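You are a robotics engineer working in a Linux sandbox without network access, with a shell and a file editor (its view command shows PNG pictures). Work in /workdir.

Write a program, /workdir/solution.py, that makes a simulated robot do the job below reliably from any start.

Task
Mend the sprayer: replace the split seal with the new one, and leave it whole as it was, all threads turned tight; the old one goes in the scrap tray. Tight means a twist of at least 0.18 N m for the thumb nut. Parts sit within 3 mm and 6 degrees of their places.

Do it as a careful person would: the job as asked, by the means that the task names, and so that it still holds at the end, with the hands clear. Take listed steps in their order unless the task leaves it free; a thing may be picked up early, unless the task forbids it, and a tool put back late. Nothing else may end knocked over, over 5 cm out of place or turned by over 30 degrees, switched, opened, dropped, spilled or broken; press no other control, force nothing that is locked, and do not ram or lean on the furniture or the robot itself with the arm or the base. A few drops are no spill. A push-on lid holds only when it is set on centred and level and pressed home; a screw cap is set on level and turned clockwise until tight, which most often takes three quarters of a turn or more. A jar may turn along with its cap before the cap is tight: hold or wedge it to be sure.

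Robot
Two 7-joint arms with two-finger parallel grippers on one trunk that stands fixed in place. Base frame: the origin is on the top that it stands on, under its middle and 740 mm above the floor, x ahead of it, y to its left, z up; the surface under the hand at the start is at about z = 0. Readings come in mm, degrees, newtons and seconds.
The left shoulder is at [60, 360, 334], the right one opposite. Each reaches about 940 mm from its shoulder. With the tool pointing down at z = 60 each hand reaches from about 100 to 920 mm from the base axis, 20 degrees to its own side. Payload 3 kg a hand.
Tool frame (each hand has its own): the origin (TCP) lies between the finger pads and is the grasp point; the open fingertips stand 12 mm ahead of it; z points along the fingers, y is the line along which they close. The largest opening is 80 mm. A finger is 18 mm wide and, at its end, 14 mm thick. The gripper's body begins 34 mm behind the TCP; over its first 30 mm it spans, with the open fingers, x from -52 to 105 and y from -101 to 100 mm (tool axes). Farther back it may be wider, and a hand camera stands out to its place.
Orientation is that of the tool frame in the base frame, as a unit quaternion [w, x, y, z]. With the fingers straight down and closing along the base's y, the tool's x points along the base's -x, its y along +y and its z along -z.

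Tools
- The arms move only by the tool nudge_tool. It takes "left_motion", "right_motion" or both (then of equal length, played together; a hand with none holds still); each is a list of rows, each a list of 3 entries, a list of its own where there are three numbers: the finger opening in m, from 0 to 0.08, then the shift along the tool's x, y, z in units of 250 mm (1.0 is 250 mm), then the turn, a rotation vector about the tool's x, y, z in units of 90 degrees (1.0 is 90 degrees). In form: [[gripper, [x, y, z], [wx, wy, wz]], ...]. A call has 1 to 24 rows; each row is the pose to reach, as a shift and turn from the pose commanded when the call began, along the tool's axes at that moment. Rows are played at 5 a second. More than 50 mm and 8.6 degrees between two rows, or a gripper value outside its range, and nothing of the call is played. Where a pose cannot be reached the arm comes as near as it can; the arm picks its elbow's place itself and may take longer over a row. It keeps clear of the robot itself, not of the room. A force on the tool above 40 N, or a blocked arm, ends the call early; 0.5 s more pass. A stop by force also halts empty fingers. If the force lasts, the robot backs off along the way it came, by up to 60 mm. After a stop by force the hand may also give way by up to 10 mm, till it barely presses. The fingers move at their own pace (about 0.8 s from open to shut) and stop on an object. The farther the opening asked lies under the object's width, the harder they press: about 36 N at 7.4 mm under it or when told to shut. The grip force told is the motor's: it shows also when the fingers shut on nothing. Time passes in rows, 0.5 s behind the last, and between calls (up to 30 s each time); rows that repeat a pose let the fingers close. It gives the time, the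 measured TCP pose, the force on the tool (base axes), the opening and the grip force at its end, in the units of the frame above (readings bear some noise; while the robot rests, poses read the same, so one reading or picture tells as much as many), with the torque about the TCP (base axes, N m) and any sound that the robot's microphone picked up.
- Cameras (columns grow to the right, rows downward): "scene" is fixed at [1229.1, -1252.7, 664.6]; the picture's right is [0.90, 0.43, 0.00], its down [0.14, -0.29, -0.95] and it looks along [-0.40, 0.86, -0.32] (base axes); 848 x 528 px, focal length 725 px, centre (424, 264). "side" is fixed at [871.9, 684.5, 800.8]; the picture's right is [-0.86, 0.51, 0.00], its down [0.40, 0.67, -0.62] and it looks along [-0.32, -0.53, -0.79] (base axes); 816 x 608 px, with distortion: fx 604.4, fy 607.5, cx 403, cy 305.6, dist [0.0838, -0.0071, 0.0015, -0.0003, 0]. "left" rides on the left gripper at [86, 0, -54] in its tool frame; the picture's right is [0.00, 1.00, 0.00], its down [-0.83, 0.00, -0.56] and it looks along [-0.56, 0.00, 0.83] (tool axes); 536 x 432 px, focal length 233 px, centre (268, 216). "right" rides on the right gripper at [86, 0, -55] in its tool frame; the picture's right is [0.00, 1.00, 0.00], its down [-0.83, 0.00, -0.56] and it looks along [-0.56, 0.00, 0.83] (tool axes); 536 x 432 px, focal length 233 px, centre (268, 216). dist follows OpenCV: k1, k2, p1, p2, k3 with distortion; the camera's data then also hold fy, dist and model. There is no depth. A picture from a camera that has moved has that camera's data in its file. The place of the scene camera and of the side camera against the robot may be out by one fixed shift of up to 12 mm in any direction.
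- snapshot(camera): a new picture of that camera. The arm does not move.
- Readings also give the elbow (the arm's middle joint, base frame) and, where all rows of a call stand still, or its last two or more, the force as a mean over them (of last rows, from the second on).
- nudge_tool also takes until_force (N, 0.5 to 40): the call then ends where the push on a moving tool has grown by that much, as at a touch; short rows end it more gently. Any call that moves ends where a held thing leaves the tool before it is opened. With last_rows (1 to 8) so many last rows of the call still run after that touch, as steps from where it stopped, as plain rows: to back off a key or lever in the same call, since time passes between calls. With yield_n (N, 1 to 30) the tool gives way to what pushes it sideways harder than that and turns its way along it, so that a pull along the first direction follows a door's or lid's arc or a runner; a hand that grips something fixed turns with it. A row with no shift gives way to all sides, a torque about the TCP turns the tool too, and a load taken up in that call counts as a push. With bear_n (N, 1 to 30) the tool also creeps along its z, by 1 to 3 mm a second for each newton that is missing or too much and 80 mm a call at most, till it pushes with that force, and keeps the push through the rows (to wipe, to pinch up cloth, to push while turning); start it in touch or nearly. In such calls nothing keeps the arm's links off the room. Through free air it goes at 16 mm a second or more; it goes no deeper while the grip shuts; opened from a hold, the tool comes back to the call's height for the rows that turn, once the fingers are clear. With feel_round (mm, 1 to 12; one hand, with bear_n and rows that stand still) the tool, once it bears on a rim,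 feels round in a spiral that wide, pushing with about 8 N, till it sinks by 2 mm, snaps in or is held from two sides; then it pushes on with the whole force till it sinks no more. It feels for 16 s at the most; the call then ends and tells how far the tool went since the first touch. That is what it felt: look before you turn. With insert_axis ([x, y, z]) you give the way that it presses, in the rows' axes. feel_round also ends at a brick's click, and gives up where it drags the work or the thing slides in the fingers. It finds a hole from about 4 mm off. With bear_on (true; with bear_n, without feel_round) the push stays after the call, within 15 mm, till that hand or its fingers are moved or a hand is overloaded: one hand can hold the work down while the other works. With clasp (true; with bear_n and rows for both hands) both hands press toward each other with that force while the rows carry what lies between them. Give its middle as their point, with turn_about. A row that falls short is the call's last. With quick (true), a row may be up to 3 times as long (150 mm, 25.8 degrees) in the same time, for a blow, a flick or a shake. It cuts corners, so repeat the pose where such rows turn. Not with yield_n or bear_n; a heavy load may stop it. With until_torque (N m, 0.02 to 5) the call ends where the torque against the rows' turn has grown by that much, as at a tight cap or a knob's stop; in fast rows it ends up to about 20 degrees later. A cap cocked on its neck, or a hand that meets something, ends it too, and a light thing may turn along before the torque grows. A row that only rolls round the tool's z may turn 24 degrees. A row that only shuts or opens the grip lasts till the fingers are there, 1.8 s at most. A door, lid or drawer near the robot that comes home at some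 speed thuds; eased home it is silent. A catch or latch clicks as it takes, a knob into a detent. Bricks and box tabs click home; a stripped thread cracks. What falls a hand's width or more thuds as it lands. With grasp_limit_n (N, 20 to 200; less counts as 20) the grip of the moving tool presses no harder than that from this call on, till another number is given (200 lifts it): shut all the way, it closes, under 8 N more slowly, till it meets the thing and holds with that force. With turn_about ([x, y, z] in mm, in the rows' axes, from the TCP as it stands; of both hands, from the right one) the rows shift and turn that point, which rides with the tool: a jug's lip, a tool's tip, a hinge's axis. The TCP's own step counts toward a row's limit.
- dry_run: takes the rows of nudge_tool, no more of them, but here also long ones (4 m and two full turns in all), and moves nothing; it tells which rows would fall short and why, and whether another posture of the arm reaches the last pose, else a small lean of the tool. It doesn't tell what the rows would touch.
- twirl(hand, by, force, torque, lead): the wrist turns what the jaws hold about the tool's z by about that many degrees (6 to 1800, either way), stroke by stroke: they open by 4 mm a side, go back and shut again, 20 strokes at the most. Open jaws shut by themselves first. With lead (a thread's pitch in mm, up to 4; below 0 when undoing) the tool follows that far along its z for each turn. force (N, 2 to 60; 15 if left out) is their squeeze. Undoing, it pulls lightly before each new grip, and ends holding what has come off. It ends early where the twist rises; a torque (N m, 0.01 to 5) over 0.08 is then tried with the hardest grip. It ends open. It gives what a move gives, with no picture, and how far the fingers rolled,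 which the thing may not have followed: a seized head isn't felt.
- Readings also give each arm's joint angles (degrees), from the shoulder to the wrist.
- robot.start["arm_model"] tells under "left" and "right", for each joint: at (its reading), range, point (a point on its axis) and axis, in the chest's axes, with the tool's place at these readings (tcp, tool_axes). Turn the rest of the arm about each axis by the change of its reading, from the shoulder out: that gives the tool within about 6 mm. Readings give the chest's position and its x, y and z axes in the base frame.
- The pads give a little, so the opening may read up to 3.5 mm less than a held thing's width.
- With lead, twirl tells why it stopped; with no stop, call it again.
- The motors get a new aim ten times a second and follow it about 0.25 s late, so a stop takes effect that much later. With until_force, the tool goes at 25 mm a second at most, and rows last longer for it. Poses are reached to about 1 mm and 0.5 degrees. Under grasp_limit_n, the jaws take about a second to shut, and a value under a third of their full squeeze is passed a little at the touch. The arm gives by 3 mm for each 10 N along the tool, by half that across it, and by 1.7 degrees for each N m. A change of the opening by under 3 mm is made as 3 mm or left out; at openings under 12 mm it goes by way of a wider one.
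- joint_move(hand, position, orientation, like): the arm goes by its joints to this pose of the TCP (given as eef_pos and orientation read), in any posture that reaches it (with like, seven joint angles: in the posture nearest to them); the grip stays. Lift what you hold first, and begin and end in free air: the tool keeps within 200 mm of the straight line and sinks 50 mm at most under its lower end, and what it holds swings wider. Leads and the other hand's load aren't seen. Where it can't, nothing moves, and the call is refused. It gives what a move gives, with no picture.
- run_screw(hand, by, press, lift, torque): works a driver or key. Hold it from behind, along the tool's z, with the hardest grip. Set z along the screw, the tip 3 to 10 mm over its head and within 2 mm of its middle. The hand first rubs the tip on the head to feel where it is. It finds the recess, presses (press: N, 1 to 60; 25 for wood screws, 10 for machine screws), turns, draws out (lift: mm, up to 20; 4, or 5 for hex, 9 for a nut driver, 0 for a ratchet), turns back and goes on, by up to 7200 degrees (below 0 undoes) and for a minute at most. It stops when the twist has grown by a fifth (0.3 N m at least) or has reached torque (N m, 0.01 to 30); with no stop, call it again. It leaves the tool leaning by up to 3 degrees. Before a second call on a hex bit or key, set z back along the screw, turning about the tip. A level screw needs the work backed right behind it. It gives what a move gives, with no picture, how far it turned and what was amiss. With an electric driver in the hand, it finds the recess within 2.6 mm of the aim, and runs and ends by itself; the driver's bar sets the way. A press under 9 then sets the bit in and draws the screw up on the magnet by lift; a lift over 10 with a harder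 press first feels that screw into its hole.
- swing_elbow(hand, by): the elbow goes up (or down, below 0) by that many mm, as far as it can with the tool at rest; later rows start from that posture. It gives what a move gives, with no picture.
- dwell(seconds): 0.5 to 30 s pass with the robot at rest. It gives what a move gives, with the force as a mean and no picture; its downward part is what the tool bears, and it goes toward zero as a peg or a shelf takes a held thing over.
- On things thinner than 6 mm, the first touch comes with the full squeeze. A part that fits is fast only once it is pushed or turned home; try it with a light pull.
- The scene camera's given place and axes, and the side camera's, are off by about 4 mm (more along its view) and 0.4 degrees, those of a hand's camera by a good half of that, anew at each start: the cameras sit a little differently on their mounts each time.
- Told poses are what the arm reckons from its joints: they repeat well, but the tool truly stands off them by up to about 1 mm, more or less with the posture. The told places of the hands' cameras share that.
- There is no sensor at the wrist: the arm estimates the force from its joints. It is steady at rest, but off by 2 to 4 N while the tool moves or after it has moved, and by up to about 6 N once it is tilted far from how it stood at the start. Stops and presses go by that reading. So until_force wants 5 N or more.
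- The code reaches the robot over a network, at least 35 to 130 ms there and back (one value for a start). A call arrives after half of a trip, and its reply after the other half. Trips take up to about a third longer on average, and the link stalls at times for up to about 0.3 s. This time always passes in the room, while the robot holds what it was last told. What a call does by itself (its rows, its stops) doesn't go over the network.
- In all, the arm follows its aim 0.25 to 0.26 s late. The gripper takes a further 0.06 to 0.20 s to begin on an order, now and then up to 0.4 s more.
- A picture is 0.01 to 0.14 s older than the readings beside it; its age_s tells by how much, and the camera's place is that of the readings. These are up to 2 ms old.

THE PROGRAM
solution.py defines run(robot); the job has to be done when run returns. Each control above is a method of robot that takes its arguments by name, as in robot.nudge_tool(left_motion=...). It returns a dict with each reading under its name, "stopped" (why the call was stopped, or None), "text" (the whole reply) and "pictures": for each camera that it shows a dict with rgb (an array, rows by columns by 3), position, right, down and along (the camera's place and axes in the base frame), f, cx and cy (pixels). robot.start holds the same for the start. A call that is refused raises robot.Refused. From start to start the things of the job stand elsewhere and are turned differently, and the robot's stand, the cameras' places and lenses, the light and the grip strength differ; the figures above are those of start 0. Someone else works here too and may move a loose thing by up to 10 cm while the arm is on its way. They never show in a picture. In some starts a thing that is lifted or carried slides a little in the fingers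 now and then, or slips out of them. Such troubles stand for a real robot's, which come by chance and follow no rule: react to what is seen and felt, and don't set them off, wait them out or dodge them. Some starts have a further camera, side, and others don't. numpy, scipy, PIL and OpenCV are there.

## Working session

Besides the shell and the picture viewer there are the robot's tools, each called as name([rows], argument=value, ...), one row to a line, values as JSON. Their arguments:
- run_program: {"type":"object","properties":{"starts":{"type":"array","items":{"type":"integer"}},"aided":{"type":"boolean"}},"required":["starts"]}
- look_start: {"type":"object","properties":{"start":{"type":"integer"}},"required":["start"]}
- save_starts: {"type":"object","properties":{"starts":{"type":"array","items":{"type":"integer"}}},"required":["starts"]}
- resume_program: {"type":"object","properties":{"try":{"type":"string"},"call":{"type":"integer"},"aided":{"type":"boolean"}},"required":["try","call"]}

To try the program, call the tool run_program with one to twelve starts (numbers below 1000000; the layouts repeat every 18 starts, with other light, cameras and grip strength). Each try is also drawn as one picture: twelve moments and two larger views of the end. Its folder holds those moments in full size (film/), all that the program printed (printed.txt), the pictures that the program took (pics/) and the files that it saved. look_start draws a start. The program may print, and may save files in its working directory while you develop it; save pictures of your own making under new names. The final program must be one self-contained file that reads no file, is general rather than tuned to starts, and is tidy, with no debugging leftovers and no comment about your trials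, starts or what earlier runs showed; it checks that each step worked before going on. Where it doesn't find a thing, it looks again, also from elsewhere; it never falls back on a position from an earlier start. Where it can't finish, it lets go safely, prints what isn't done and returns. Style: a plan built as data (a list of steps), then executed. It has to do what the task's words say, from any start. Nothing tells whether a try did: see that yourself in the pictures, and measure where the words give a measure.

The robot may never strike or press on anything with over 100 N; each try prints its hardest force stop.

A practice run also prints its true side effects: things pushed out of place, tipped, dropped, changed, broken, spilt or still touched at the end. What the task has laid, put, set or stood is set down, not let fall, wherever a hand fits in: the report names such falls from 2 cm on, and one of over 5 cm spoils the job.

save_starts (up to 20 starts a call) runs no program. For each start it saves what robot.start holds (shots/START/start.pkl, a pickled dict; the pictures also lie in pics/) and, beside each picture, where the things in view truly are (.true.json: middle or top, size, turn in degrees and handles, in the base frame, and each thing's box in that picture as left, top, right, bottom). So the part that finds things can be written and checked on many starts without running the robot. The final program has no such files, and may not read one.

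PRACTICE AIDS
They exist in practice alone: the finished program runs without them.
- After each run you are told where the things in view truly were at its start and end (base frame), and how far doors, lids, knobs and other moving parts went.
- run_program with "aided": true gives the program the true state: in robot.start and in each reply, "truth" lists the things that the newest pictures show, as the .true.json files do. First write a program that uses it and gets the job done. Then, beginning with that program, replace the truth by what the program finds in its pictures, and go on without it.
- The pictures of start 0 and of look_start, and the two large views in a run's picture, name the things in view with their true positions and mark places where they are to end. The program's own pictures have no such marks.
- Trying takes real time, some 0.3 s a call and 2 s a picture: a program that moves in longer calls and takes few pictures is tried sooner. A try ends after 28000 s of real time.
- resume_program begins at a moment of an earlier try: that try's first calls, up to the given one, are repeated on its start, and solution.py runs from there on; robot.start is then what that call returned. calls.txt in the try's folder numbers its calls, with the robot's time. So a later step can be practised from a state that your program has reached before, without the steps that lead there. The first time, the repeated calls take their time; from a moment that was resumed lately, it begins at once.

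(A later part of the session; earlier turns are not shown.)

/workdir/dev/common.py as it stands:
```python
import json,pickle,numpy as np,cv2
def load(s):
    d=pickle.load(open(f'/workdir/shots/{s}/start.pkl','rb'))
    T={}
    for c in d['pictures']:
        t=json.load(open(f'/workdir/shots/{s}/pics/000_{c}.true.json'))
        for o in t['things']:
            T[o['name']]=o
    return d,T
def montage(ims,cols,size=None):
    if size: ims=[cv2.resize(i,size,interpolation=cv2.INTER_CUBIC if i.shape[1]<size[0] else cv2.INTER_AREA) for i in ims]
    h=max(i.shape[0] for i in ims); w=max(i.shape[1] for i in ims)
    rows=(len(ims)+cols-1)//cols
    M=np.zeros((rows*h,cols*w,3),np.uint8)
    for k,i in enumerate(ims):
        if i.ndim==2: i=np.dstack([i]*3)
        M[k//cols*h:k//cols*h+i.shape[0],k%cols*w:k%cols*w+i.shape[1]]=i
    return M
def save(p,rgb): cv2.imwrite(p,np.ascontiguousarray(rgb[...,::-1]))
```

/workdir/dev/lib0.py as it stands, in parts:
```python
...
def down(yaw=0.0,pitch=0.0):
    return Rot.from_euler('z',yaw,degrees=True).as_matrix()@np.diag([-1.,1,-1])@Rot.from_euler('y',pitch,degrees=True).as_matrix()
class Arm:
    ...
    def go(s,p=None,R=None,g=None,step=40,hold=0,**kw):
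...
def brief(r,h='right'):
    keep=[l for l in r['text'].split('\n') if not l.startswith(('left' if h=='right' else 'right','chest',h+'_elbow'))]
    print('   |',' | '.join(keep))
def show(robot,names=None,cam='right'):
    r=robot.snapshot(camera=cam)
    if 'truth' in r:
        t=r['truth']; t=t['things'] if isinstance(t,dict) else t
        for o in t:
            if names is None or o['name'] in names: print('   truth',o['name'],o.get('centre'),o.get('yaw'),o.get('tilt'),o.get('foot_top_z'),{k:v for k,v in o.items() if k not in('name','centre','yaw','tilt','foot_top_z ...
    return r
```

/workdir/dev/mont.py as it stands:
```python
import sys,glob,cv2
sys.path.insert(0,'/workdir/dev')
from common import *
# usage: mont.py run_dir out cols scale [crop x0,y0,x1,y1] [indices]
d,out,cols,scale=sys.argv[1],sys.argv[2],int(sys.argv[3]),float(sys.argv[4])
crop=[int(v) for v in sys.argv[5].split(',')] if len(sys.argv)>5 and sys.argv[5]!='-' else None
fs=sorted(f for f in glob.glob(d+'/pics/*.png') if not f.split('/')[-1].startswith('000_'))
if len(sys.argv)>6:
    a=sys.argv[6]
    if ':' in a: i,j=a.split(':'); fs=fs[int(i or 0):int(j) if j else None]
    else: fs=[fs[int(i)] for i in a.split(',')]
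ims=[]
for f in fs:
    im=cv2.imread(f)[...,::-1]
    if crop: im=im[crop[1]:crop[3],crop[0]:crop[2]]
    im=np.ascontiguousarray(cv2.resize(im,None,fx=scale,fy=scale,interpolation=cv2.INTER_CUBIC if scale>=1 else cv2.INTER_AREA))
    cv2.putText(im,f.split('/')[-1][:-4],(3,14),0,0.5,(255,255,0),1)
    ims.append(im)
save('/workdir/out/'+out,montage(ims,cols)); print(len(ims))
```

run_program(starts=[1], aided=true)

```text
start 1: the program ran to its end; ended at 148 s after 12 calls; force stops 0; side effects: spray nut is still touched; picture: runs/004_start1/film.png
truly, at the start (base frame, mm): spray valve middle [528.0, -46.0, 63.0], turned 90.0 degrees; new seal middle [430.0, -336.0, 21.0], turned 90.0 degrees; brass diffuser middle [528.0, -13.0, 89.0], turned 90.0 degrees; rubber bumper middle [528.0, -13.0, 101.0], turned 90.0 degrees; spray face middle [528.0, -13.0, 110.0], turned 90.0 degrees; thumb nut middle [528.0, -13.0, 126.0], turned 90.0 degrees; split seal middle [528.0, -13.0, 80.0], turned 90.0 degrees; spray scrap top [588.0, 260.0, 4.0], turned 90.0 degrees; scrap tray middle [588.0, 260.0, 14.0], turned 90.0 degrees; white parts board middle [530.0, -337.0, 8.0], turned 90.0 degrees; sprayer leaflet middle [223.0, 22.0, 133.0], turned 88.0 degrees
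truly, at the end (base frame, mm): spray valve middle [528.0, -46.0, 63.0], turned 90.0 degrees; new seal middle [430.0, -336.0, 21.0], turned 90.0 degrees; brass diffuser middle [528.0, -13.0, 90.0], turned 90.0 degrees; rubber bumper middle [528.0, -13.0, 102.0], turned 90.0 degrees; spray face middle [528.0, -13.0, 111.0], turned 90.0 degrees; thumb nut middle [528.0, -13.0, 137.0], turned -11.0 degrees; split seal middle [528.0, -13.0, 80.0], turned 90.0 degrees; spray scrap top [588.0, 260.0, 4.0], turned 90.0 degrees; scrap tray middle [588.0, 260.0, 14.0], turned 90.0 degrees; sprayer leaflet middle [223.0, 22.0, 133.0], turned 88.0 degrees; white parts board middle [530.0, -337.0, 8.0], turned 90.0 degrees
ce: [-0.17, 0.15, -0.52] | right_moment: [0.0, 0.06, 0.04] | right_gripper_width: 41.4 | right_gripper_force: 0.1 | right_joint angles: [-4.7, 29.8, 42.0, 119.2, -30.3, 41.6, -123.8] | fingers rolled: -360.0 | strokes: 3
['stopped', 'text', 'time_s', 'fingers rolled', 'strokes', 'truth', 'pictures']
   truth spray valve [528.0, -46.0, 63.0] 90.0 0 [0.0, 125.0] {}
   truth spray face [528.0, -13.0, 111.0] 90.0 0 [102.0, 119.0] {}
   truth thumb nut [528.0, -13.0, 129.0] 90.0 0 [121.0, 136.0] {}
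   | time_s: 95.0 | right_eef_pos: [527.6, -12.8, 133.4] | right_orientation: [-0.002, 1.0, 0.01, 0.005] | right_wrist_force: [1.3, 0.5, -1.1] | right_mean force: [1.45, 0.51, -1.0] | right_moment: [-0.32, 0.12, -0.1] | right_gripper_width: 41.4 | right_gripper_force: 0.1 | right_joint angles: [-4.1, 29.2, 41.3, 119.6, -29.6, 40.9, -124.6] | fingers rolled: -360.0 | strokes: 3
['stopped', 'text', 'time_s', 'fingers rolled', 'strokes', 'truth', 'pictures']
   truth spray valve [528.0, -46.0, 63.0] 90.0 0 [0.0, 125.0] {}
   truth spray face [528.0, -13.0, 111.0] 90.0 0 [102.0, 119.0] {}
   truth thumb nut [528.0, -13.0, 130.0] 90.0 0 [123.0, 138.0] {}
   | time_s: 128.7 | right_eef_pos: [527.1, -12.9, 134.9] | right_orientation: [-0.004, 1.0, 0.012, 0.009] | right_wrist_force: [0.5, 0.5, -1.0] | right_mean force: [0.58, 0.45, -0.95] | right_moment: [-0.1, 0.08, -0.03] | right_gripper_width: 41.4 | right_gripper_force: 0.1 | right_joint angles: [-3.8, 28.6, 40.9, 120.0, -29.3, 40.2, -125.0] | fingers rolled: -360.0 | strokes: 3
['stopped', 'text', 'time_s', 'fingers rolled', 'strokes', 'truth', 'pictures']
   truth spray valve [528.0, -46.0, 63.0] 90.0 0 [0.0, 125.0] {}
   truth spray face [528.0, -13.0, 111.0] 90.0 0 [102.0, 119.0] {}
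   truth thumb nut [528.0, -13.0, 131.0] 89.0 0 [124.0, 139.0] {}
   | time_s: 147.4 | right_eef_pos: [527.7, -14.0, 141.3] | right_orientation: [0.001, 0.758, 0.652, 0.009] | right_wrist_force: [-0.3, 0.2, -0.7] | right_moment: [-0.18, 0.15, 0.11] | right_gripper_width: 26.4 | right_gripper_force: 20.6 | right_joint angles: [-16.5, 35.4, 54.9, 118.9, -41.3, 45.8, -197.8] | fingers rolled: -260.0 | strokes: 2 | stopped: it has come off its thread and is still held
['stopped', 'text', 'time_s', 'fingers rolled', 'strokes', 'truth', 'pictures']
   truth spray valve [528.0, -46.0, 63.0] 90.0 0 [0.0, 125.0] {}
   truth spray face [528.0, -13.0, 111.0] 90.0 0 [102.0, 119.0] {}
   truth thumb nut [528.0, -13.0, 137.0] -11.0 2 [129.0, 145.0] {}
```

```bash
cd /workdir; cut -c1-700 runs/004_start1/printed.txt | head -14; cat runs/004_start1/calls.txt; python3 dev/mont.py runs/004_start1 m.png 3 1.0
```

```text
go [528. -13. 200.] -> [527.2 -12.8 199.9] w 45.0 0.1 F [-1.3  1.3 -0.6] M [-0.25, -0.14, 0.13] t 2.2 None [] 1.3
go [528. -13. 129.] -> [527.4 -12.7 129.1] w 45.0 0.0 F [-1.1 -0.1 -0.7] M [-0.25, -0.13, 0.0] t 3.8 None [] 1.3
   | time_s: 28.3 | right_eef_pos: [527.2, -12.8, 130.5] | right_orientation: [0.0, 1.0, 0.002, 0.002] | right_wrist_force: [2.4, 0.4, 0.1] | right_mean force: [2.35, 0.35, 0.15] | right_moment: [-0.15, 0.31, -0.01] | right_gripper_width: 41.4 | right_gripper_force: 0.0 | right_joint angles: [-5.8, 30.6, 43.2, 119.1, -31.6, 41.9, -122.5] | fingers rolled: -360.0 | strokes: 3
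['stopped', 'text', 'time_s', 'fingers rolled', 'strokes', 'truth', 'pictures']
   truth spray valve [528.0, -46.0, 63.0] 90.0 0 [0.0, 125.0] {}
   truth spray face [528.0, -13.0, 111.0] 90.0 0 [102.0, 119.0] {}
   truth thumb nut [528.0, -13.0, 128.0] 89.0 0 [120.0, 135.0] {}
   | time_s: 61.6 | right_eef_pos: [527.3, -12.9, 132.1] | right_orientation: [0.0, 1.0, 0.006, 0.003] | right_wrist_force: [-0.2, 0.2, -0.6] | right_mean force: [-0.17, 0.15, -0.52] | right_moment: [0.0, 0.06, 0.04] | right_gripper_width: 41.4 | right_gripper_force: 0.1 | right_joint angles: [-4.7, 29.8, 42.0, 119.2, -30.3, 41.6, -123.8] | fingers rolled: -360.0 | strokes: 3
['stopped', 'text', 'time_s', 'fingers rolled', 'strokes', 'truth', 'pictures']
   truth spray valve [528.0, -46.0, 63.0] 90.0 0 [0.0, 125.0] {}
   truth spray face [528.0, -13.0, 111.0] 90.0 0 [102.0, 119.0] {}
   truth thumb nut [528.0, -13.0, 129.0] 90.0 0 [121.0, 136.0] {}
   | time_s: 95.0 | right_eef_pos: [527.6, -12.8, 133.4] | right_orientation: [-0.002, 1.0, 0.01, 0.005] | right_wrist_force: [1.3, 0.5, -1.1] | right_mean force: [1.45, 0.51, -1.0] | right_moment: [-0.32, 0.12, -0.1] | right_gripper_width: 41.4 | right_gripper_force: 0.1 | right_joint angles: [-4.1, 29.2, 41.3, 119.6, -29.6, 40.9, -124.6] | fingers rolled: -360.0 | strokes: 3
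['stopped', 'text', 'time_s', 'fingers rolled', 'strokes', 'truth', 'pictures']
1 2.2 s nudge_tool
2 3.8 s nudge_tool
3 28.3 s twirl
4 28.4 s snapshot
5 61.6 s twirl
6 61.7 s snapshot
7 95.0 s twirl
8 95.1 s snapshot
9 128.7 s twirl
10 128.8 s snapshot
11 147.4 s twirl
12 147.5 s snapshot
5
```

View /workdir/runs/004_start1/film.png

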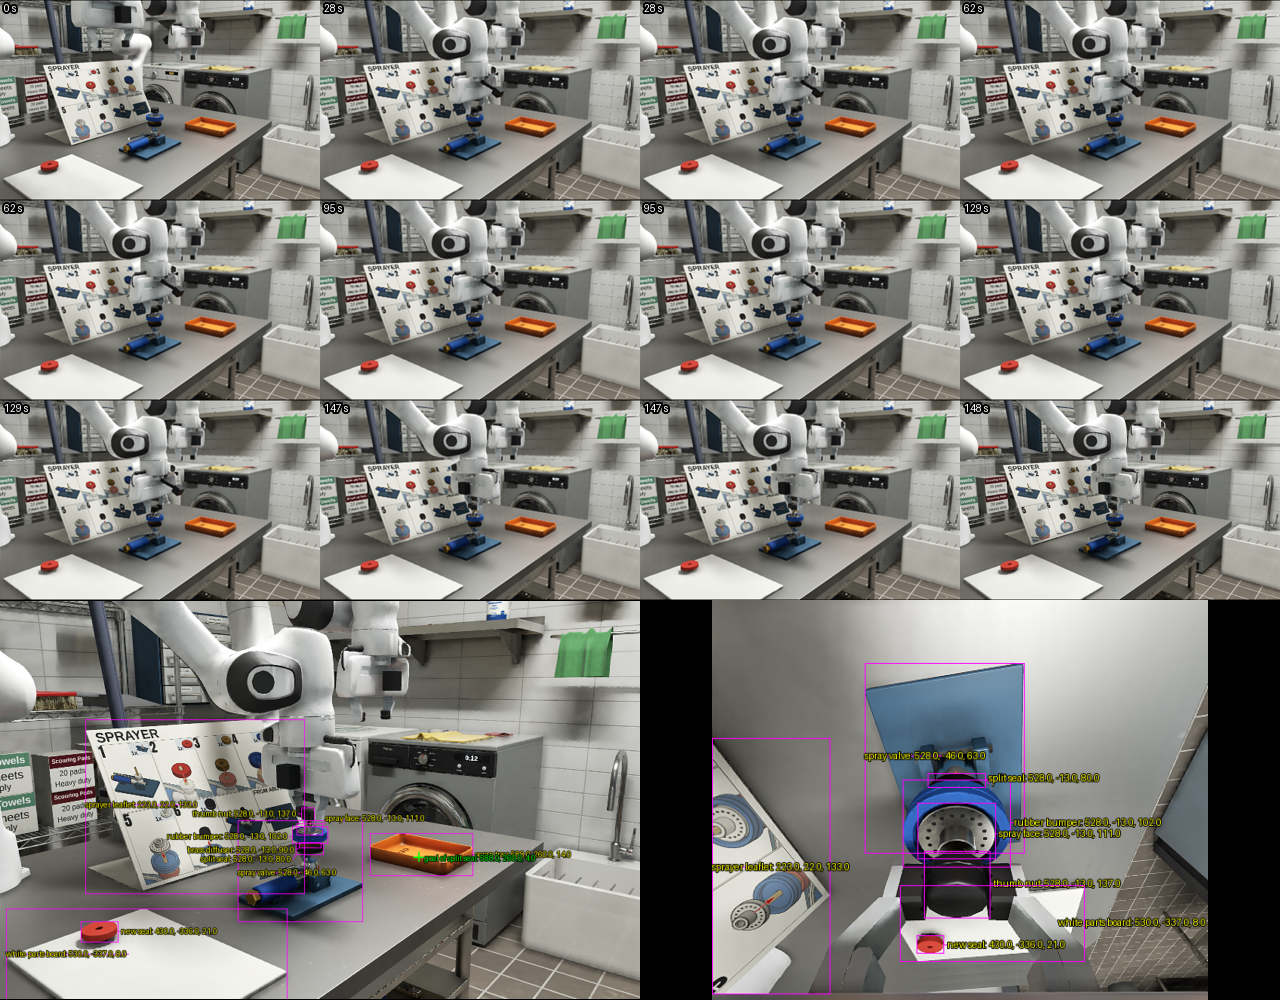

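```bash
cd /workdir; cat dev/lib0.py > solution.py; cat >> solution.py <<'EOF'
def run(robot):
    a=Arm(robot,'right'); a.g=0.0
    c=np.array([528.,-13.])
    a.go([a.p[0],a.p[1],170],grasp_limit_n=20)
    a.go([c[0],c[1],170],down(0)); show(robot,['thumb nut'])
    spots={'thumb nut':[500,-290],'spray face':[500,-385],'rubber bumper':[590,-385],'brass diffuser':[590,-290]}
    def put(n,z,w):
        s=spots[n]
        a.go([s[0],s[1],170]); a.go([s[0],s[1],z+12]); show(robot,[n])
        r=a.go([s[0],s[1],z-8],step=2,until_force=5); brief(r)
        a.go(g=w+20,hold=4); a.go([s[0],s[1],80]); show(robot,[n]); a.go([s[0],s[1],170])
    put('thumb nut',18,27)
    for n,z,w,zp in (('spray face',122,19,24),('rubber bumper',105,58,18),('brass diffuser',98,36,20),('split seal',92,45,0)):
        a.go([c[0]+40,c[1],170],g=min(80,w+20)); show(robot,[n])
        a.go([c[0],c[1],170]); a.go([c[0],c[1],z],hold=2);  show(robot,[n])
        a.go(g=0,hold=6); show(robot,[n])
        a.go([c[0],c[1],145],step=8); show(robot,[n]); a.go([c[0],c[1],170])
        if n in spots: put(n,zp,w)
    a.go([c[0]+40,c[1],170]); show(robot,[n])
    a.go([c[0]-20,c[1],170]); show(robot,[n])
EOF
```

```text
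(no output)
```

resume_program(try="004_start1", call=11, aided=true)

```text
start 1: the program ran to its end; ended at 267 s after 89 calls; force stops 9, the hardest at 52 N; side effects: none; picture: runs/005_start1/film.png
truly, at the start (base frame, mm): spray valve middle [528.0, -46.0, 63.0], turned 90.0 degrees; new seal middle [430.0, -336.0, 21.0], turned 90.0 degrees; brass diffuser middle [528.0, -13.0, 89.0], turned 90.0 degrees; rubber bumper middle [528.0, -13.0, 101.0], turned 90.0 degrees; spray face middle [528.0, -13.0, 110.0], turned 90.0 degrees; thumb nut middle [528.0, -13.0, 126.0], turned 90.0 degrees; split seal middle [528.0, -13.0, 80.0], turned 90.0 degrees; spray scrap top [588.0, 260.0, 4.0], turned 90.0 degrees; scrap tray middle [588.0, 260.0, 14.0], turned 90.0 degrees; white parts board middle [530.0, -337.0, 8.0], turned 90.0 degrees; sprayer leaflet middle [223.0, 22.0, 133.0], turned 88.0 degrees
truly, at the end (base frame, mm): spray valve middle [523.0, -23.0, 63.0], turned 112.0 degrees; new seal middle [430.0, -336.0, 21.0], turned 90.0 degrees; brass diffuser middle [511.0, 8.0, 90.0], turned 89.0 degrees; rubber bumper middle [485.0, 130.0, 7.0], turned 47.0 degrees; spray face middle [499.0, 109.0, 22.0], turned 60.0 degrees; thumb nut middle [338.0, -228.0, 8.0], turned -163.0 degrees; split seal middle [511.0, 9.0, 80.0], turned 94.0 degrees; spray scrap top [588.0, 260.0, 4.0], turned 90.0 degrees; scrap tray middle [588.0, 260.0, 14.0], turned 90.0 degrees; sprayer leaflet middle [167.0, 16.0, 133.0], turned 77.0 degrees; white parts board middle [530.0, -337.0, 8.0], turned 90.0 degrees
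 -2.2]
right_mean force: [-16.37, -11.48, 29.31]
right_moment: [-0.06, 0.1, 0.11]
right_gripper_width: 65.7
right_gripper_force: 3.2
right_joint angles: [-33.7, 77.3, 81.6, 117.8, -87.4, 75.1, -197.2]
right_elbow: [364.0, -463.9, 392.1]
right joints allow a turn about the tool's z of: [310.0, -10.0]
chest position: [0.0, -0.1, 334.0]
chest axes: [[1.0, 0.0, 0.0], [0.0, 1.0, 0.0], [0.0, 0.0, 1.0]]
stops so far: 9, the hardest at 52 N
stopped in row 4 (right hand): the force on the tool passed its limit at 40 N (the readings are from after the stop); the commanded pose is now the measured one
   truth split seal [504.0, 2.0, 80.0] 99.0 0 [75.0, 84.0] {}
go [523.1 -11.  110.8] -> [520.5  -9.7 113.1] w 42.9 20.1 F [-11.6  -4.6   4.2] M [0.11, 0.07, 0.31] t 262.7 None [] 5.3
   truth split seal [509.0, 5.0, 83.0] 99.0 4 [76.0, 89.0] {}
go [528. -13. 145.] -> [528.6 -13.4 137.5] w 21.3 0.4 F [-0.4  2.1 -1.8] M [-0.43, 0.1, 0.17] t 264.2 stopped in row 5 (right hand): the held thing left the tool; the commanded pose is now the measured one [] 2.5
time_s: 264.2
left_eef_pos: [492.0, 225.1, 287.1]
left_orientation: [0.0, 0.0, 1.0, 0.0]
left_wrist_force: [-1.3, 0.9, 0.6]
left_moment: [-0.02, -0.22, -0.08]
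left_gripper_width: 80.1
left_gripper_force: 0.0
left_joint angles: [0.1, -13.7, 16.9, 140.2, 4.9, 53.0, 13.6]
left_elbow: [62.0, 336.0, 659.9]
right_eef_pos: [528.6, -13.4, 137.5]
right_orientation: [0.03, 0.64, 0.767, 0.036]
right_wrist_force: [-0.4, 2.1, -1.8]
right_moment: [-0.43, 0.1, 0.17]
right_gripper_width: 21.3
right_gripper_force: 0.4
right_joint angles: [-34.5, 76.0, 84.3, 117.5, -85.3, 77.0, -197.8]
right_elbow: [361.0, -466.8, 402.0]
right joints allow a turn about the tool's z of: [320.0, -10.0]
chest position: [0.0, -0.1, 334.0]
chest axes: [[1.0, 0.0001, 0.0], [-0.0001, 1.0, 0.0], [0.0, 0.0, 1.0]]
stops so far: 9, the hardest at 52 N
stopped in row 5 (right hand): the held thing left the tool; the commanded pose is now the measured one
   truth split seal [511.0, 9.0, 80.0] 94.0 0 [75.0, 84.0] {}
go [528. -13. 170.] -> [527.7 -12.7 170.4] w 0.0 8.1 F [ 0.   1.4 -1.4] M [-0.26, 0.0, 0.08] t 265.1 None [] 1.1
go [568. -13. 170.] -> [568.1 -12.8 169.9] w 0.0 7.3 F [-0.1 -0.3 -0.5] M [0.01, 0.22, 0.1] t 266.1 None [] 0.6
   truth split seal [511.0, 9.0, 80.0] 94.0 0 [75.0, 84.0] {}
go [508. -13. 170.] -> [507.6 -13.3 170.1] w 0.0 7.9 F [0.6 0.5 0.4] M [0.07, 0.07, -0.01] t 267.2 None [] 0.7
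   truth split seal [511.0, 9.0, 80.0] 94.0 0 [75.0, 84.0] {}
```

```bash
cd /workdir; grep -v '^left\|^chest' runs/005_start1/printed.txt | cut -c1-260 | head -50
```

```text
go [527.3 -13.9 170. ] -> [527.3 -13.6 169.8] w 26.4 21.2 F [-1.7  0.8 -1.5] M [-0.4, -0.1, 0.02] t 148.7 None [] 1.7
go [528. -13. 170.] -> [527.8 -14.  170.6] w 26.4 20.9 F [ 0.5  1.1 -2.3] M [-0.05, 0.04, 0.06] t 150.5 None [] 2.1
   truth thumb nut [528.0, -13.0, 166.0] 17.0 1 [158.0, 174.0] {}
go [ 500. -290.  170.] -> [256.9 -79.  167.2] w 26.4 21.2 F [ 1.3  1.4 -0.9] M [-0.34, 0.19, 0.06] t 152.6 None [] 2.6
go [ 500. -290.   30.] -> [256.9 -78.5 127.1] w 26.1 20.7 F [ 0.6  0.2 -1.1] M [-0.25, 0.0, -0.06] t 153.7 stopped in row 3 (right hand): the force on the tool passed its limit at 40 N (the readings are from after the stop); the commanded pose is now the measu
time_s: 153.7
right_eef_pos: [256.9, -78.5, 127.1]
right_orientation: [0.001, 0.579, 0.816, 0.005]
right_wrist_force: [0.6, 0.2, -1.1]
right_moment: [-0.25, 0.0, -0.06]
right_gripper_width: 26.1
right_gripper_force: 20.7
right_joint angles: [-51.2, 78.7, 90.5, 159.2, -86.0, 79.4, -181.6]
right_elbow: [318.0, -550.0, 397.0]
right joints allow a turn about the tool's z of: [300.0, -20.0]
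stops so far: 1, the hardest at 40 N
stopped in row 3 (right hand): the force on the tool passed its limit at 40 N (the readings are from after the stop); the commanded pose is now the measured one
   truth thumb nut [257.0, -78.0, 122.0] 17.0 1 [115.0, 130.0] {}
go [ 290.8 -108.   110.8] -> [ 290.6 -108.   110.5] w 26.1 20.6 F [ 1.4  0.6 -1.1] M [-0.19, -0.05, 0.1] t 159.2 None [] 6.0
go [ 324.7 -137.5   94.4] -> [ 324.4 -137.8   94.3] w 26.1 19.8 F [-0.1  1.5 -1.4] M [-0.34, 0.02, 0.01] t 164.6 None [] 5.7
go [ 358.7 -167.    78.1] -> [ 358.3 -166.7   78.6] w 26.1 20.0 F [-0.8  1.  -1.1] M [-0.26, -0.17, -0.06] t 170.0 None [] 5.3
go [ 392.6 -196.5   61.7] -> [ 392.2 -196.5   62.2] w 26.1 20.5 F [ 0.1  0.7 -1.2] M [-0.2, 0.03, -0.04] t 175.4 None [] 6.1
go [ 426.5 -226.1   45.4] -> [ 400.8 -202.3   60.7] w 26.1 20.8 F [-0.5 -0.2 -0.8] M [-0.13, -0.19, 0.11] t 177.2 None [] 2.1
go [ 460.4 -255.6   29.1] -> [ 405.3 -204.7   59.5] w 26.1 20.8 F [-1.2  1.2 -0.1] M [-0.23, -0.28, 0.12] t 178.6 None [] 2.1
go [ 494.3 -285.1   12.7] -> [ 412.1 -208.7   59. ] w 26.1 20.7 F [ 1.4  0.6 -2.2] M [-0.14, -0.1, 0.25] t 180.2 None [] 2.2
go [ 500. -290.   10.] -> [ 417.  -212.3   58.6] w 26.1 20.6 F [ 0.6 -1.5 -1.3] M [0.06, -0.03, 0.17] t 181.7 None [] 2.8
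   | time_s: 181.7 | right_eef_pos: [417.0, -212.3, 58.6] | right_orientation: [0.017, 0.592, 0.806, 0.013] | right_wrist_force: [0.6, -1.5, -1.3] | right_moment: [0.06, -0.03, 0.17] | right_gripper_width: 26.1 | right_gripper_force: 20.6 | right_joint angles:
go [ 500. -290.   10.] -> [ 416.6 -211.9   58.7] w 47.1 0.0 F [ 0.2  0.6 -2.4] M [-0.17, -0.04, 0.19] t 183.5 None [] 1.4
go [ 500. -290.   80.] -> [ 416.7 -211.5   63.3] w 47.1 0.1 F [ 1.2 -0.3 -0.6] M [-0.03, 0.01, -0.01] t 184.3 None [] 0.6
   truth thumb nut [338.0, -228.0, 8.0] -163.0 180 [0.0, 15.0] {}
go [ 500. -290.  170.] -> [ 418.3 -211.7   68.9] w 47.1 0.1 F [ 1.2  0.8 -1.1] M [-0.13, 0.08, -0.04] t 185.2 None [] 0.6
go [568. -13. 170.] -> [464.9 -53.1  70.9] w 39.3 0.1 F [ 1.   0.1 -0.9] M [-0.07, 0.14, -0.02] t 187.0 stopped in row 7 (right hand): the force on the tool passed its limit at 40 N (the readings are from after the stop); the commanded pose is now the measured
time_s: 187.0
right_eef_pos: [464.9, -53.1, 70.9]
right_orientation: [0.017, 0.602, 0.798, 0.017]
right_wrist_force: [1.0, 0.1, -0.9]
right_moment: [-0.07, 0.14, -0.02]
right_gripper_width: 39.3
right_gripper_force: 0.1
right_joint angles: [-39.7, 71.1, 75.7, 129.7, -86.7, 66.7, -198.6]
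right_elbow: [345.9, -494.1, 416.9]
right joints allow a turn about the tool's z of: [320.0, -10.0]
stops so far: 2, the hardest at 40 N
stopped in row 7 (right hand): the force on the tool passed its limit at 40 N (the readings are from after the stop); the commanded pose is now the measured one
   truth spray face [530.0, 9.0, 110.0] 120.0 0 [102.0, 119.0] {}
go [528. -13. 170.] -> [527.9 -12.8 169.8] w 39.3 0.0 F [-0.3  0.3  0.6] M [-0.05, -0.26, -0.13] t 188.5 None [] 2.0
go [528. -13. 122.] -> [527.9 -12.8 121.5] w 39.3 0.1 F [ 1.1  0.  -1.7] M [-0.11, 0.02, 0.02] t 189.9 None [] 1.0
   truth spray face [530.0, 10.0, 111.0] 170.0 0 [102.0, 119.0] {}
go [528. -13. 122.] -> [527.8 -12.8 121.3] w 0.0 26.7 F [ 1.   0.1 -1.8] M [-0.11, 0.0, 0.01] t 193.4 None [] 2.1
   truth spray face [530.0, 10.0, 111.0] 170.0 0 [102.0, 119.0] {}
```

View /workdir/runs/005_start1/film.png

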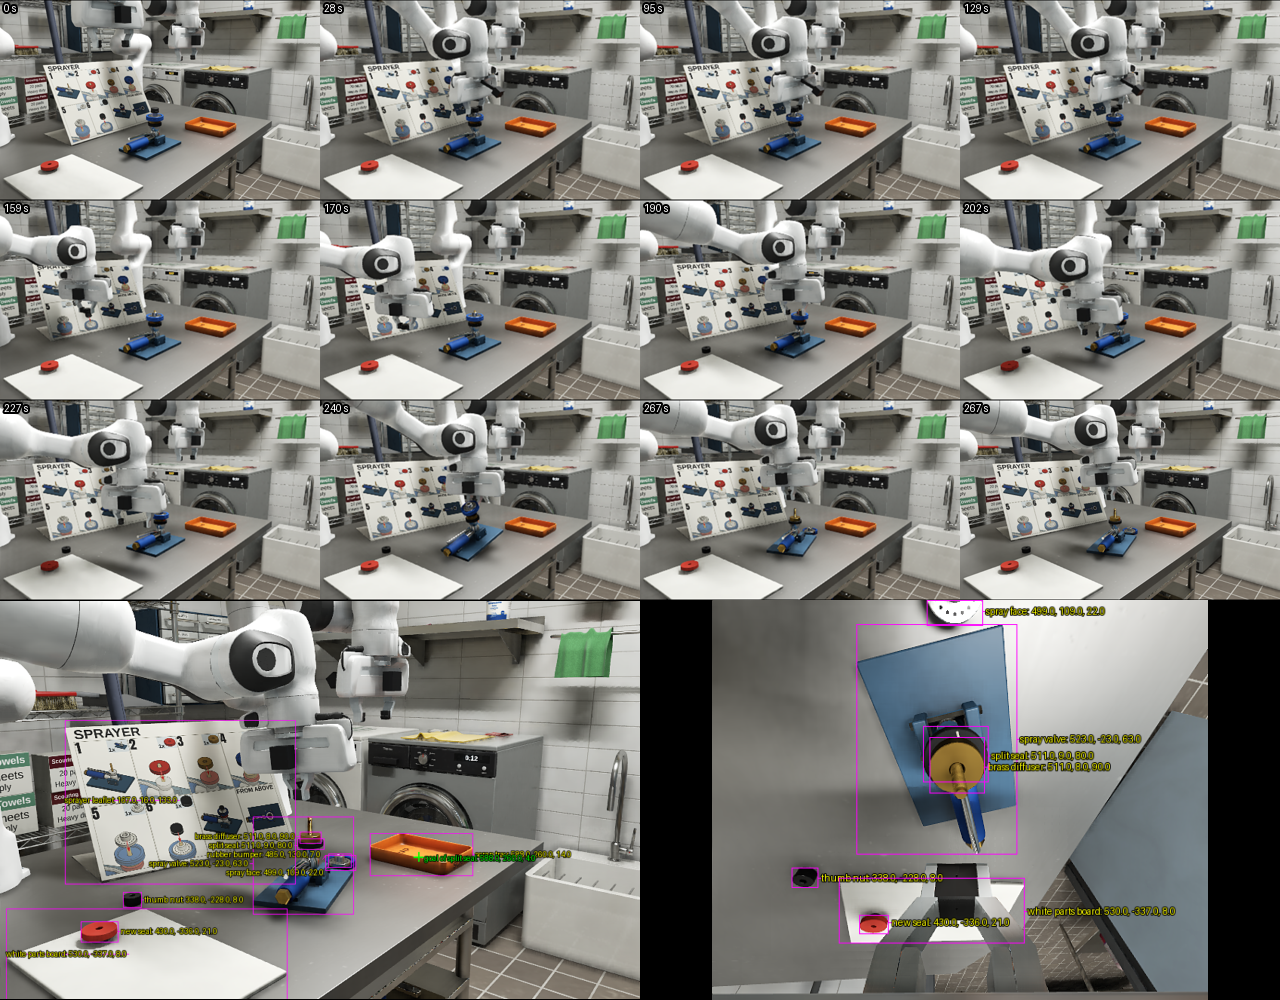

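```bash
cd /workdir; cat > dev/lib0.py <<'EOF'
import numpy as np, cv2, time, pickle
from scipy.spatial.transform import Rotation as Rot
def quat_R(q): return Rot.from_quat([q[1],q[2],q[3],q[0]]).as_matrix()
def down(yaw=0.0,pitch=0.0):
    return Rot.from_euler('z',yaw,degrees=True).as_matrix()@np.diag([-1.,1,-1])@Rot.from_euler('y',pitch,degrees=True).as_matrix()
def yaw_of(R): return np.degrees(np.arctan2(-R[0,1],R[1,1]))
class Arm:
    def __init__(s,robot,hand):
        s.r=robot; s.h=hand; s.take(robot.start); s.sync(); s.g=min(0.08,s.w/1000)
    def take(s,rep):
        s.rep=rep; h=s.h
        s.p=np.array(rep[h+'_eef_pos'],float); s.R=quat_R(rep[h+'_orientation']); s.w=rep[h+'_gripper_width']; s.F=np.array(rep[h+'_wrist_force'],float); s.q=np.array(rep[h+'_joint angles'])
        return rep
    def sync(s): s.cp=s.p.copy(); s.cR=s.R.copy()
    def unwind(s,yaw):
        sg=-1 if s.h=='right' else 1
        y0=yaw_of(s.cR); d=(yaw-y0+180)%360-180
        d=min((d-360,d,d+360),key=lambda v:abs(s.q[6]+sg*v+45))
        n=int(np.ceil(abs(d)/120))
        for i in range(max(n,1)): s.go(None,down(y0+d*(i+1)/max(n,1)))
    def go(s,p=None,R=None,g=None,step=40,hold=0,**kw):
        p=s.cp if p is None else np.array(p,float); R=s.cR if R is None else R
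        if g is not None: s.g=g/1000
        while True:
            d=s.cR.T@(p-s.cp); rv=Rot.from_matrix(s.cR.T@R).as_rotvec(degrees=True)
            n=int(max(1,np.ceil(np.linalg.norm(d)/step),np.ceil(np.linalg.norm(rv)/8.4)))
            m=min(n,24-hold)
            rows=[[s.g,list(d*(i+1)/n/250),list(rv*(i+1)/n/90)] for i in range(m)]
            rows+= [rows[-1]]*hold
            t=time.time()
            rep=s.take(s.r.nudge_tool(**{s.h+'_motion':rows},**kw))
            s.cp=s.cp+s.cR@d*m/n; s.cR=s.cR@Rot.from_rotvec(rv*m/n,degrees=True).as_matrix()
            er=Rot.from_matrix(s.cR.T@s.R).as_rotvec(degrees=True)
            print('go',np.round(s.cp,1),'err',np.round(s.p-s.cp,1),np.round(er,1),'w',s.w,rep[s.h+'_gripper_force'],'F',s.F,'t',rep['time_s'],rep['stopped'] or '')
            if rep['stopped']: s.sync(); return rep
            if np.linalg.norm(s.p-s.cp)>6 or np.linalg.norm(er)>3: print(rep['text']); raise RuntimeError('fell short')
            if m==n: return rep
def truth(rep,name):
    t=rep['truth']; t=t['things'] if isinstance(t,dict) else t
    return [o for o in t if o['name']==name][0]
def brief(r,h='right'):
    keep=[l for l in r['text'].split('\n') if not l.startswith(('left' if h=='right' else 'right','chest',h+'_elbow'))]
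    print('   |',' | '.join(keep))
def show(robot,names=None,cam='right'):
    r=robot.snapshot(camera=cam)
    if 'truth' in r:
        t=r['truth']; t=t['things'] if isinstance(t,dict) else t
        for o in t:
            if names is None or o['name'] in names: print('   truth',o['name'],o.get('centre'),o.get('yaw'),o.get('tilt'),o.get('foot_top_z'))
    return r
EOF
cat dev/lib0.py > solution.py; cat >> solution.py <<'EOF'
def run(robot):
    a=Arm(robot,'right'); a.g=0.0
    c=np.array([528.,-13.])
    a.go([a.p[0],a.p[1],170],grasp_limit_n=20)
    a.unwind(0); print(a.q)
    a.go([c[0],c[1],170],down(0)); show(robot,['thumb nut'])
    spots={'thumb nut':[500,-290],'spray face':[500,-385],'rubber bumper':[590,-385],'brass diffuser':[590,-290]}
    def put(n,z,w):
        s=spots[n]
        a.go([s[0],s[1],170]); a.go([s[0],s[1],z+12]); show(robot,[n])
        r=a.go([s[0],s[1],z-8],step=2,until_force=5); brief(r)
        a.go(g=w+20,hold=4); a.go([s[0],s[1],80]); show(robot,[n]); a.go([s[0],s[1],170])
    put('thumb nut',18,27)
    for n,z,w,zp in (('spray face',122,19,24),('rubber bumper',105,58,18),('brass diffuser',98,36,20),('split seal',92,45,0)):
        a.go([c[0]+40,c[1],170],g=min(80,w+20)); show(robot,[n])
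        a.go([c[0],c[1],170]); a.go([c[0],c[1],z],hold=2);  show(robot,[n])
        a.go(g=0,hold=6); show(robot,[n])
        a.go([c[0],c[1],145],step=8); show(robot,[n]); a.go([c[0],c[1],170])
        if n in spots: put(n,zp,w)
    a.go([c[0]+40,c[1],170]); show(robot,[n])
    a.go([c[0]-20,c[1],170]); show(robot,[n])
EOF
```

```text
(no output)
```

resume_program(try="004_start1", call=11, aided=true)

```text
start 1: the program ran to its end; ended at 246 s after 82 calls; force stops 0; side effects: spray seal split is still touched; picture: runs/006_start1/film.png
truly, at the start (base frame, mm): spray valve middle [528.0, -46.0, 63.0], turned 90.0 degrees; new seal middle [430.0, -336.0, 21.0], turned 90.0 degrees; brass diffuser middle [528.0, -13.0, 89.0], turned 90.0 degrees; rubber bumper middle [528.0, -13.0, 101.0], turned 90.0 degrees; spray face middle [528.0, -13.0, 110.0], turned 90.0 degrees; thumb nut middle [528.0, -13.0, 126.0], turned 90.0 degrees; split seal middle [528.0, -13.0, 80.0], turned 90.0 degrees; spray scrap top [588.0, 260.0, 4.0], turned 90.0 degrees; scrap tray middle [588.0, 260.0, 14.0], turned 90.0 degrees; white parts board middle [530.0, -337.0, 8.0], turned 90.0 degrees; sprayer leaflet middle [223.0, 22.0, 133.0], turned 88.0 degrees
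truly, at the end (base frame, mm): spray valve middle [528.0, -46.0, 63.0], turned 90.0 degrees; new seal middle [430.0, -337.0, 21.0], turned 90.0 degrees; brass diffuser middle [590.0, -290.0, 14.0], turned 89.0 degrees; rubber bumper middle [590.0, -385.0, 15.0], turned 90.0 degrees; spray face middle [500.0, -386.0, 17.0], turned 90.0 degrees; thumb nut middle [500.0, -291.0, 16.0], turned 88.0 degrees; split seal middle [508.0, -13.0, 158.0], turned 90.0 degrees; spray scrap top [588.0, 260.0, 4.0], turned 90.0 degrees; sprayer leaflet middle [223.0, 22.0, 133.0], turned 88.0 degrees; scrap tray middle [588.0, 260.0, 14.0], turned 90.0 degrees; white parts board middle [530.0, -338.0, 8.0], turned 90.0 degrees
.6 F [-0.9  1.6 -2.8] t 224.1 
go [ 590. -290.   32.] err [-0.3 -0.6 -0.1] [ 0.2 -0.1  0. ] w 35.4 21.4 F [ 0.2 -1.2 -2. ] t 225.5 
   truth brass diffuser [590.0, -291.0, 24.0] 90.0 0 [18.0, 29.0]
go [ 590. -290.   12.] err [ 0.1 -0.2  9.5] [0.1 0.  0. ] w 35.4 20.0 F [-1.9  0.8  0.1] t 227.7 stopped in row 8 (right hand): the force on the tool changed by as much as was asked; the commanded pose now lies on the row's line, as far along as the tool got
   | time_s: 227.7 | right_eef_pos: [590.1, -290.2, 21.5] | right_orientation: [0.0, -0.002, 1.0, -0.001] | right_wrist_force: [-1.9, 0.8, 0.1] | right_moment: [-0.08, -0.17, 0.09] | right_gripper_width: 35.4 | right_gripper_force: 20.0 | right_joint angles: [5.2, 31.6, 1.9, 128.0, -3.3, 20.4, 9.8] | right joints allow a turn about the tool's z of: [150.0, -260.0] | stopped in row 8 (right hand): the force on the tool changed by as much as was asked; the commanded pose now lies on the row's line, as far along as the tool got
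go [ 590.1 -290.2   21.5] err [ 0.   0.  -0.1] [0. 0. 0.] w 56.4 0.1 F [-1.6  0.7 -0.1] t 229.5 
go [ 590. -290.   80.] err [-1.   0.2 -1. ] [ 0.  -0.1  0.1] w 56.4 0.1 F [-0.8  1.4 -1.1] t 230.5 
   truth brass diffuser [590.0, -290.0, 14.0] 89.0 0 [8.0, 19.0]
go [ 590. -290.  170.] err [-1.2  0.2  0.2] [ 0.  -0.1  0. ] w 56.4 0.1 F [ 0.1  1.1 -2.3] t 231.8 
go [568. -13. 170.] err [-0.4  0.1  0.5] [0.2 0.  0.1] w 65.4 0.0 F [ 0.8  0.7 -1.3] t 233.8 
   truth split seal [528.0, -13.0, 80.0] 90.0 0 [75.0, 84.0]
go [528. -13. 170.] err [-1.2 -0.2  0.5] [ 0.  -0.2  0. ] w 65.4 0.1 F [0.1 0.7 0.1] t 234.9 
go [528. -13.  92.] err [-0.8  0.5  0.4] [ 0.1 -0.1  0. ] w 65.4 0.2 F [ 0.   0.  -0.6] t 236.3 
   truth split seal [528.0, -13.0, 80.0] 90.0 0 [75.0, 84.0]
go [528. -13.  92.] err [-0.8  0.4  0.4] [ 0.1 -0.1  0. ] w 42.6 19.7 F [ 0.1  0.1 -0.5] t 239.6 
   truth split seal [528.0, -13.0, 80.0] 90.0 0 [75.0, 84.0]
go [528. -13. 145.] err [-1.   0.1  0.4] [ 0.1 -0.1  0. ] w 42.6 19.9 F [ 0.6  1.5 -0.8] t 241.7 
   truth split seal [527.0, -13.0, 133.0] 90.0 0 [128.0, 137.0]
go [528. -13. 170.] err [-1.3  0.3 -0.1] [ 0.1  0.  -0. ] w 42.6 19.3 F [-0.4 -0.4 -1. ] t 242.6 
go [568. -13. 170.] err [-0.3  0.1  0.1] [ 0.1  0.  -0. ] w 42.6 19.9 F [-0.7 -0.4 -0.9] t 243.6 
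   truth split seal [568.0, -13.0, 157.0] 90.0 0 [153.0, 162.0]
go [508. -13. 170.] err [-0.1  0.1  0.5] [ 0.1 -0.1  0. ] w 42.6 19.6 F [-0.5  0.4 -1.8] t 245.5 
   truth split seal [508.0, -13.0, 158.0] 90.0 0 [153.0, 162.0]
```

```bash
cd /workdir; cut -c1-140 runs/006_start1/printed.txt | grep -v '^   |' | head -64; python3 dev/mont.py runs/006_start1 m.png 6 0.9 90,60,446,432
```

```text
go [527.3 -13.9 170. ] err [ 0.   0.3 -0.1] [0. 0. 0.] w 26.4 21.2 F [-1.4  0.9 -0.8] t 148.7 
go [527.3 -13.9 170. ] err [ 0.3 -0.1  0.6] [ 0.2  0.1 -0.7] w 26.4 20.9 F [ 0.5  1.1 -1.7] t 151.5 
go [527.3 -13.9 170. ] err [ 0.  -0.1  0.1] [ 0.2 -0.  -0.6] w 26.4 21.2 F [ 1.2  0.1 -2. ] t 154.3 
go [527.3 -13.9 170. ] err [ 0.  -0.1  0.2] [-0.1 -0.1 -0.5] w 26.4 21.2 F [ 0.5  0.8 -1.3] t 157.1 
[ 21.3  18.7  15.5 120.3  -7.4  41.8  41. ]
go [528. -13. 170.] err [ 0.  -0.2  0. ] [-0.1 -0.1 -0.1] w 26.4 21.2 F [ 0.6 -1.  -1.5] t 157.9 
   truth thumb nut [527.0, -13.0, 166.0] 88.0 1 [158.0, 174.0]
go [ 500. -290.  170.] err [ 0.9 -0.4  0.4] [-0.1  0.  -0.2] w 26.4 21.3 F [-0.2  0.4 -0.9] t 160.1 
go [ 500. -290.   30.] err [0.7 0.3 0.2] [-0.1  0.  -0.2] w 26.4 21.3 F [-0.7 -0.3 -0.6] t 161.5 
   truth thumb nut [500.0, -290.0, 26.0] 88.0 1 [18.0, 34.0]
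go [ 500. -290.   10.] err [ 0.6  0.1 10.4] [-0.1  0.  -0.2] w 26.4 20.8 F [-0.2  0.4 -1. ] t 163.7 stopped in row 8 (right hand): the force
go [ 500.6 -289.9   20.4] err [ 0.  -0.1  0. ] [0. 0. 0.] w 47.4 0.0 F [-0.4 -0.5 -1.7] t 165.7 
go [ 500. -290.   80.] err [-0.2 -0.1 -0.5] [0. 0. 0.] w 47.4 0.0 F [-1.2  1.  -1.4] t 166.9 
   truth thumb nut [500.0, -291.0, 16.0] 88.0 0 [8.0, 23.0]
go [ 500. -290.  170.] err [ 0.4 -0.5 -0. ] [ 0.  -0.1 -0. ] w 47.4 0.1 F [1.5 1.1 0.3] t 168.2 
go [568. -13. 170.] err [ 0.4  0.3 -1.1] [0.1 0.  0.1] w 39.3 0.0 F [ 0.   0.9 -1.4] t 170.4 
   truth spray face [528.0, -13.0, 111.0] 90.0 0 [102.0, 119.0]
go [528. -13. 170.] err [ 0.7 -0.2 -0.8] [-0.1 -0.2  0.1] w 39.3 0.0 F [-0.2  0.8 -1. ] t 171.5 
go [528. -13. 122.] err [ 0.4 -0.5 -0.8] [-0.1 -0.1 -0. ] w 39.3 0.0 F [ 0.2  0.4 -0.9] t 172.8 
   truth spray face [528.0, -13.0, 111.0] 90.0 0 [102.0, 119.0]
go [528. -13. 122.] err [ 0.3 -0.4 -0.7] [ 0.  -0.1 -0. ] w 18.3 21.0 F [-0.1  0.2 -1. ] t 176.0 
   truth spray face [528.0, -13.0, 111.0] 90.0 0 [102.0, 119.0]
go [528. -13. 145.] err [ 0.  -0.1 -1.1] [-0.  -0.   0.1] w 18.3 20.6 F [ 0.9  0.8 -0.7] t 177.2 
   truth spray face [527.0, -13.0, 133.0] 90.0 0 [124.0, 142.0]
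go [528. -13. 170.] err [ 0.2 -0.6 -1.1] [ 0.  -0.1 -0. ] w 18.3 21.0 F [ 0.5  0.8 -1.1] t 178.1 
go [ 500. -385.  170.] err [ 0.7  1.2 -0.4] [0. 0. 0.] w 18.3 20.3 F [ 0.4  0.9 -1.3] t 181.5 
go [ 500. -385.   36.] err [-0.4  0.  -0.6] [-0.1 -0.1 -0. ] w 18.3 20.4 F [-0.3  0.4 -1.5] t 183.7 
   truth spray face [499.0, -385.0, 25.0] 90.0 0 [16.0, 33.0]
go [ 500. -385.   16.] err [ 0.5 -0.5 11.3] [-0.1 -0.1 -0. ] w 18.6 20.9 F [ 1.2  0.9 -0.3] t 185.6 stopped in row 6 (right hand): the force
go [ 500.5 -385.5   27.3] err [0. 0. 0.] [0. 0. 0.] w 38.4 0.0 F [ 1.1  1.  -0.5] t 187.4 
go [ 500. -385.   80.] err [-0.3 -0.3 -0.6] [ 0.  -0.   0.1] w 38.4 0.1 F [-0.2  0.2  0. ] t 188.5 
   truth spray face [500.0, -386.0, 17.0] 90.0 0 [8.0, 25.0]
go [ 500. -385.  170.] err [-0.4  0.5 -0.3] [ 0.1  0.  -0. ] w 38.4 0.0 F [ 0.8  0.4 -2. ] t 189.8 
go [568. -13. 170.] err [-0.1  1.  -2. ] [0.3 0.1 0.1] w 78.6 0.1 F [ 0.3  1.  -0.5] t 192.4 
   truth rubber bumper [528.0, -13.0, 102.0] 90.0 0 [95.0, 108.0]
go [528. -13. 170.] err [ 0.4  0.9 -1.8] [ 0.  -0.1  0.1] w 78.6 0.0 F [-0.1  0.3 -1.3] t 193.5 
go [528. -13. 105.] err [-0.3  0.3 -1.7] [0.1 0.2 0. ] w 78.6 0.1 F [ 1.   0.1 -1.7] t 194.9 
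   truth rubber bumper [528.0, -13.0, 102.0] 90.0 0 [95.0, 108.0]
go [528. -13. 105.] err [-0.4  0.4 -1.9] [0.2 0.2 0. ] w 57.6 20.5 F [ 1.   0.  -1.6] t 198.0 
   truth rubber bumper [528.0, -13.0, 102.0] 90.0 0 [95.0, 108.0]
go [528. -13. 145.] err [ 0.2  0.5 -1.9] [0.2 0.2 0. ] w 57.6 20.4 F [ 0.3  0.4 -1.4] t 199.9 
   truth rubber bumper [528.0, -12.0, 142.0] 90.0 0 [135.0, 148.0]
go [528. -13. 170.] err [-0.1  0.4 -2. ] [0.2 0.2 0. ] w 57.6 20.7 F [ 0.9  1.3 -1.3] t 200.8 
go [ 590. -385.  170.] err [-0.7  0.1 -0.4] [0.1 0.2 0. ] w 57.6 20.3 F [-0.1  1.2 -0.7] t 203.4 
go [ 590. -385.   30.] err [ 0.  -0.5 -0.1] [0.1 0.1 0. ] w 57.6 20.6 F [ 0.   1.  -0.3] t 204.8 
   truth rubber bumper [590.0, -386.0, 28.0] 90.0 0 [22.0, 35.0]
go [ 590. -385.   10.] err [ 0.4  0.1 10.2] [ 0.2  0.1 -0. ] w 57.6 20.6 F [ 0.7  0.3 -0.7] t 207.0 stopped in row 8 (right hand): the force
go [ 590.4 -384.9   20.2] err [-0.8 -0.5 -0.1] [0. 0. 0.] w 77.7 0.0 F [ 0.1  0.6 -0.6] t 208.8 
go [ 590. -385.   80.] err [-1.3  0.  -0.5] [0. 0. 0.] w 77.7 0.0 F [ 1.   1.4 -0.8] t 209.8 
   truth rubber bumper [590.0, -385.0, 15.0] 90.0 0 [8.0, 21.0]
go [ 590. -385.  170.] err [-1.1  0.1  0.2] [0. 0. 0.] w 77.7 0.2 F [ 1.   1.1 -1.5] t 211.1 
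go [568. -13. 170.] err [-0.6  0.4 -0.3] [0.3 0.  0.1] w 55.5 0.0 F [-0.1  1.1 -2. ] t 213.7 
   truth brass diffuser [528.0, -13.0, 90.0] 90.0 0 [84.0, 95.0]
go [528. -13. 170.] err [ 0.   0.  -0.5] [ 0.1 -0.1  0.1] w 55.5 0.1 F [0.3 0.7 0.4] t 214.8 
go [528. -13.  98.] err [-0.4 -0.5 -0.4] [ 0.2  0.  -0. ] w 55.5 0.1 F [ 0.5  1.2 -0.6] t 216.2 
   truth brass diffuser [528.0, -13.0, 90.0] 90.0 0 [84.0, 95.0]
go [528. -13.  98.] err [-0.4 -0.5 -0.4] [ 0.2  0.  -0. ] w 35.4 20.8 F [ 0.2  0.6 -0.6] t 219.1 
   truth brass diffuser [528.0, -13.0, 90.0] 89.0 0 [84.0, 95.0]
go [528. -13. 145.] err [-0.7  0.2 -0. ] [ 0.2  0.  -0. ] w 35.4 20.8 F [ 0.5 -0.6 -2.5] t 221.0 
   truth brass diffuser [528.0, -13.0, 137.0] 89.0 0 [131.0, 142.0]
go [528. -13. 170.] err [-0.5  0.4 -0.3] [ 0.2  0.  -0. ] w 35.4 20.9 F [ 0.2 -0.2 -2.3] t 221.9 
go [ 590. -290.  170.] err [-0.6  0.3 -0.2] [ 0.2  0.  -0. ] w 35.4 20.6 F [-0.9  1.6 -2.8] t 224.1 
go [ 590. -290.   32.] err [-0.3 -0.6 -0.1] [ 0.2 -0.1  0. ] w 35.4 21.4 F [ 0.2 -1.2 -2. ] t 225.5 
   truth brass diffuser [590.0, -291.0, 24.0] 90.0 0 [18.0, 29.0]
27
```

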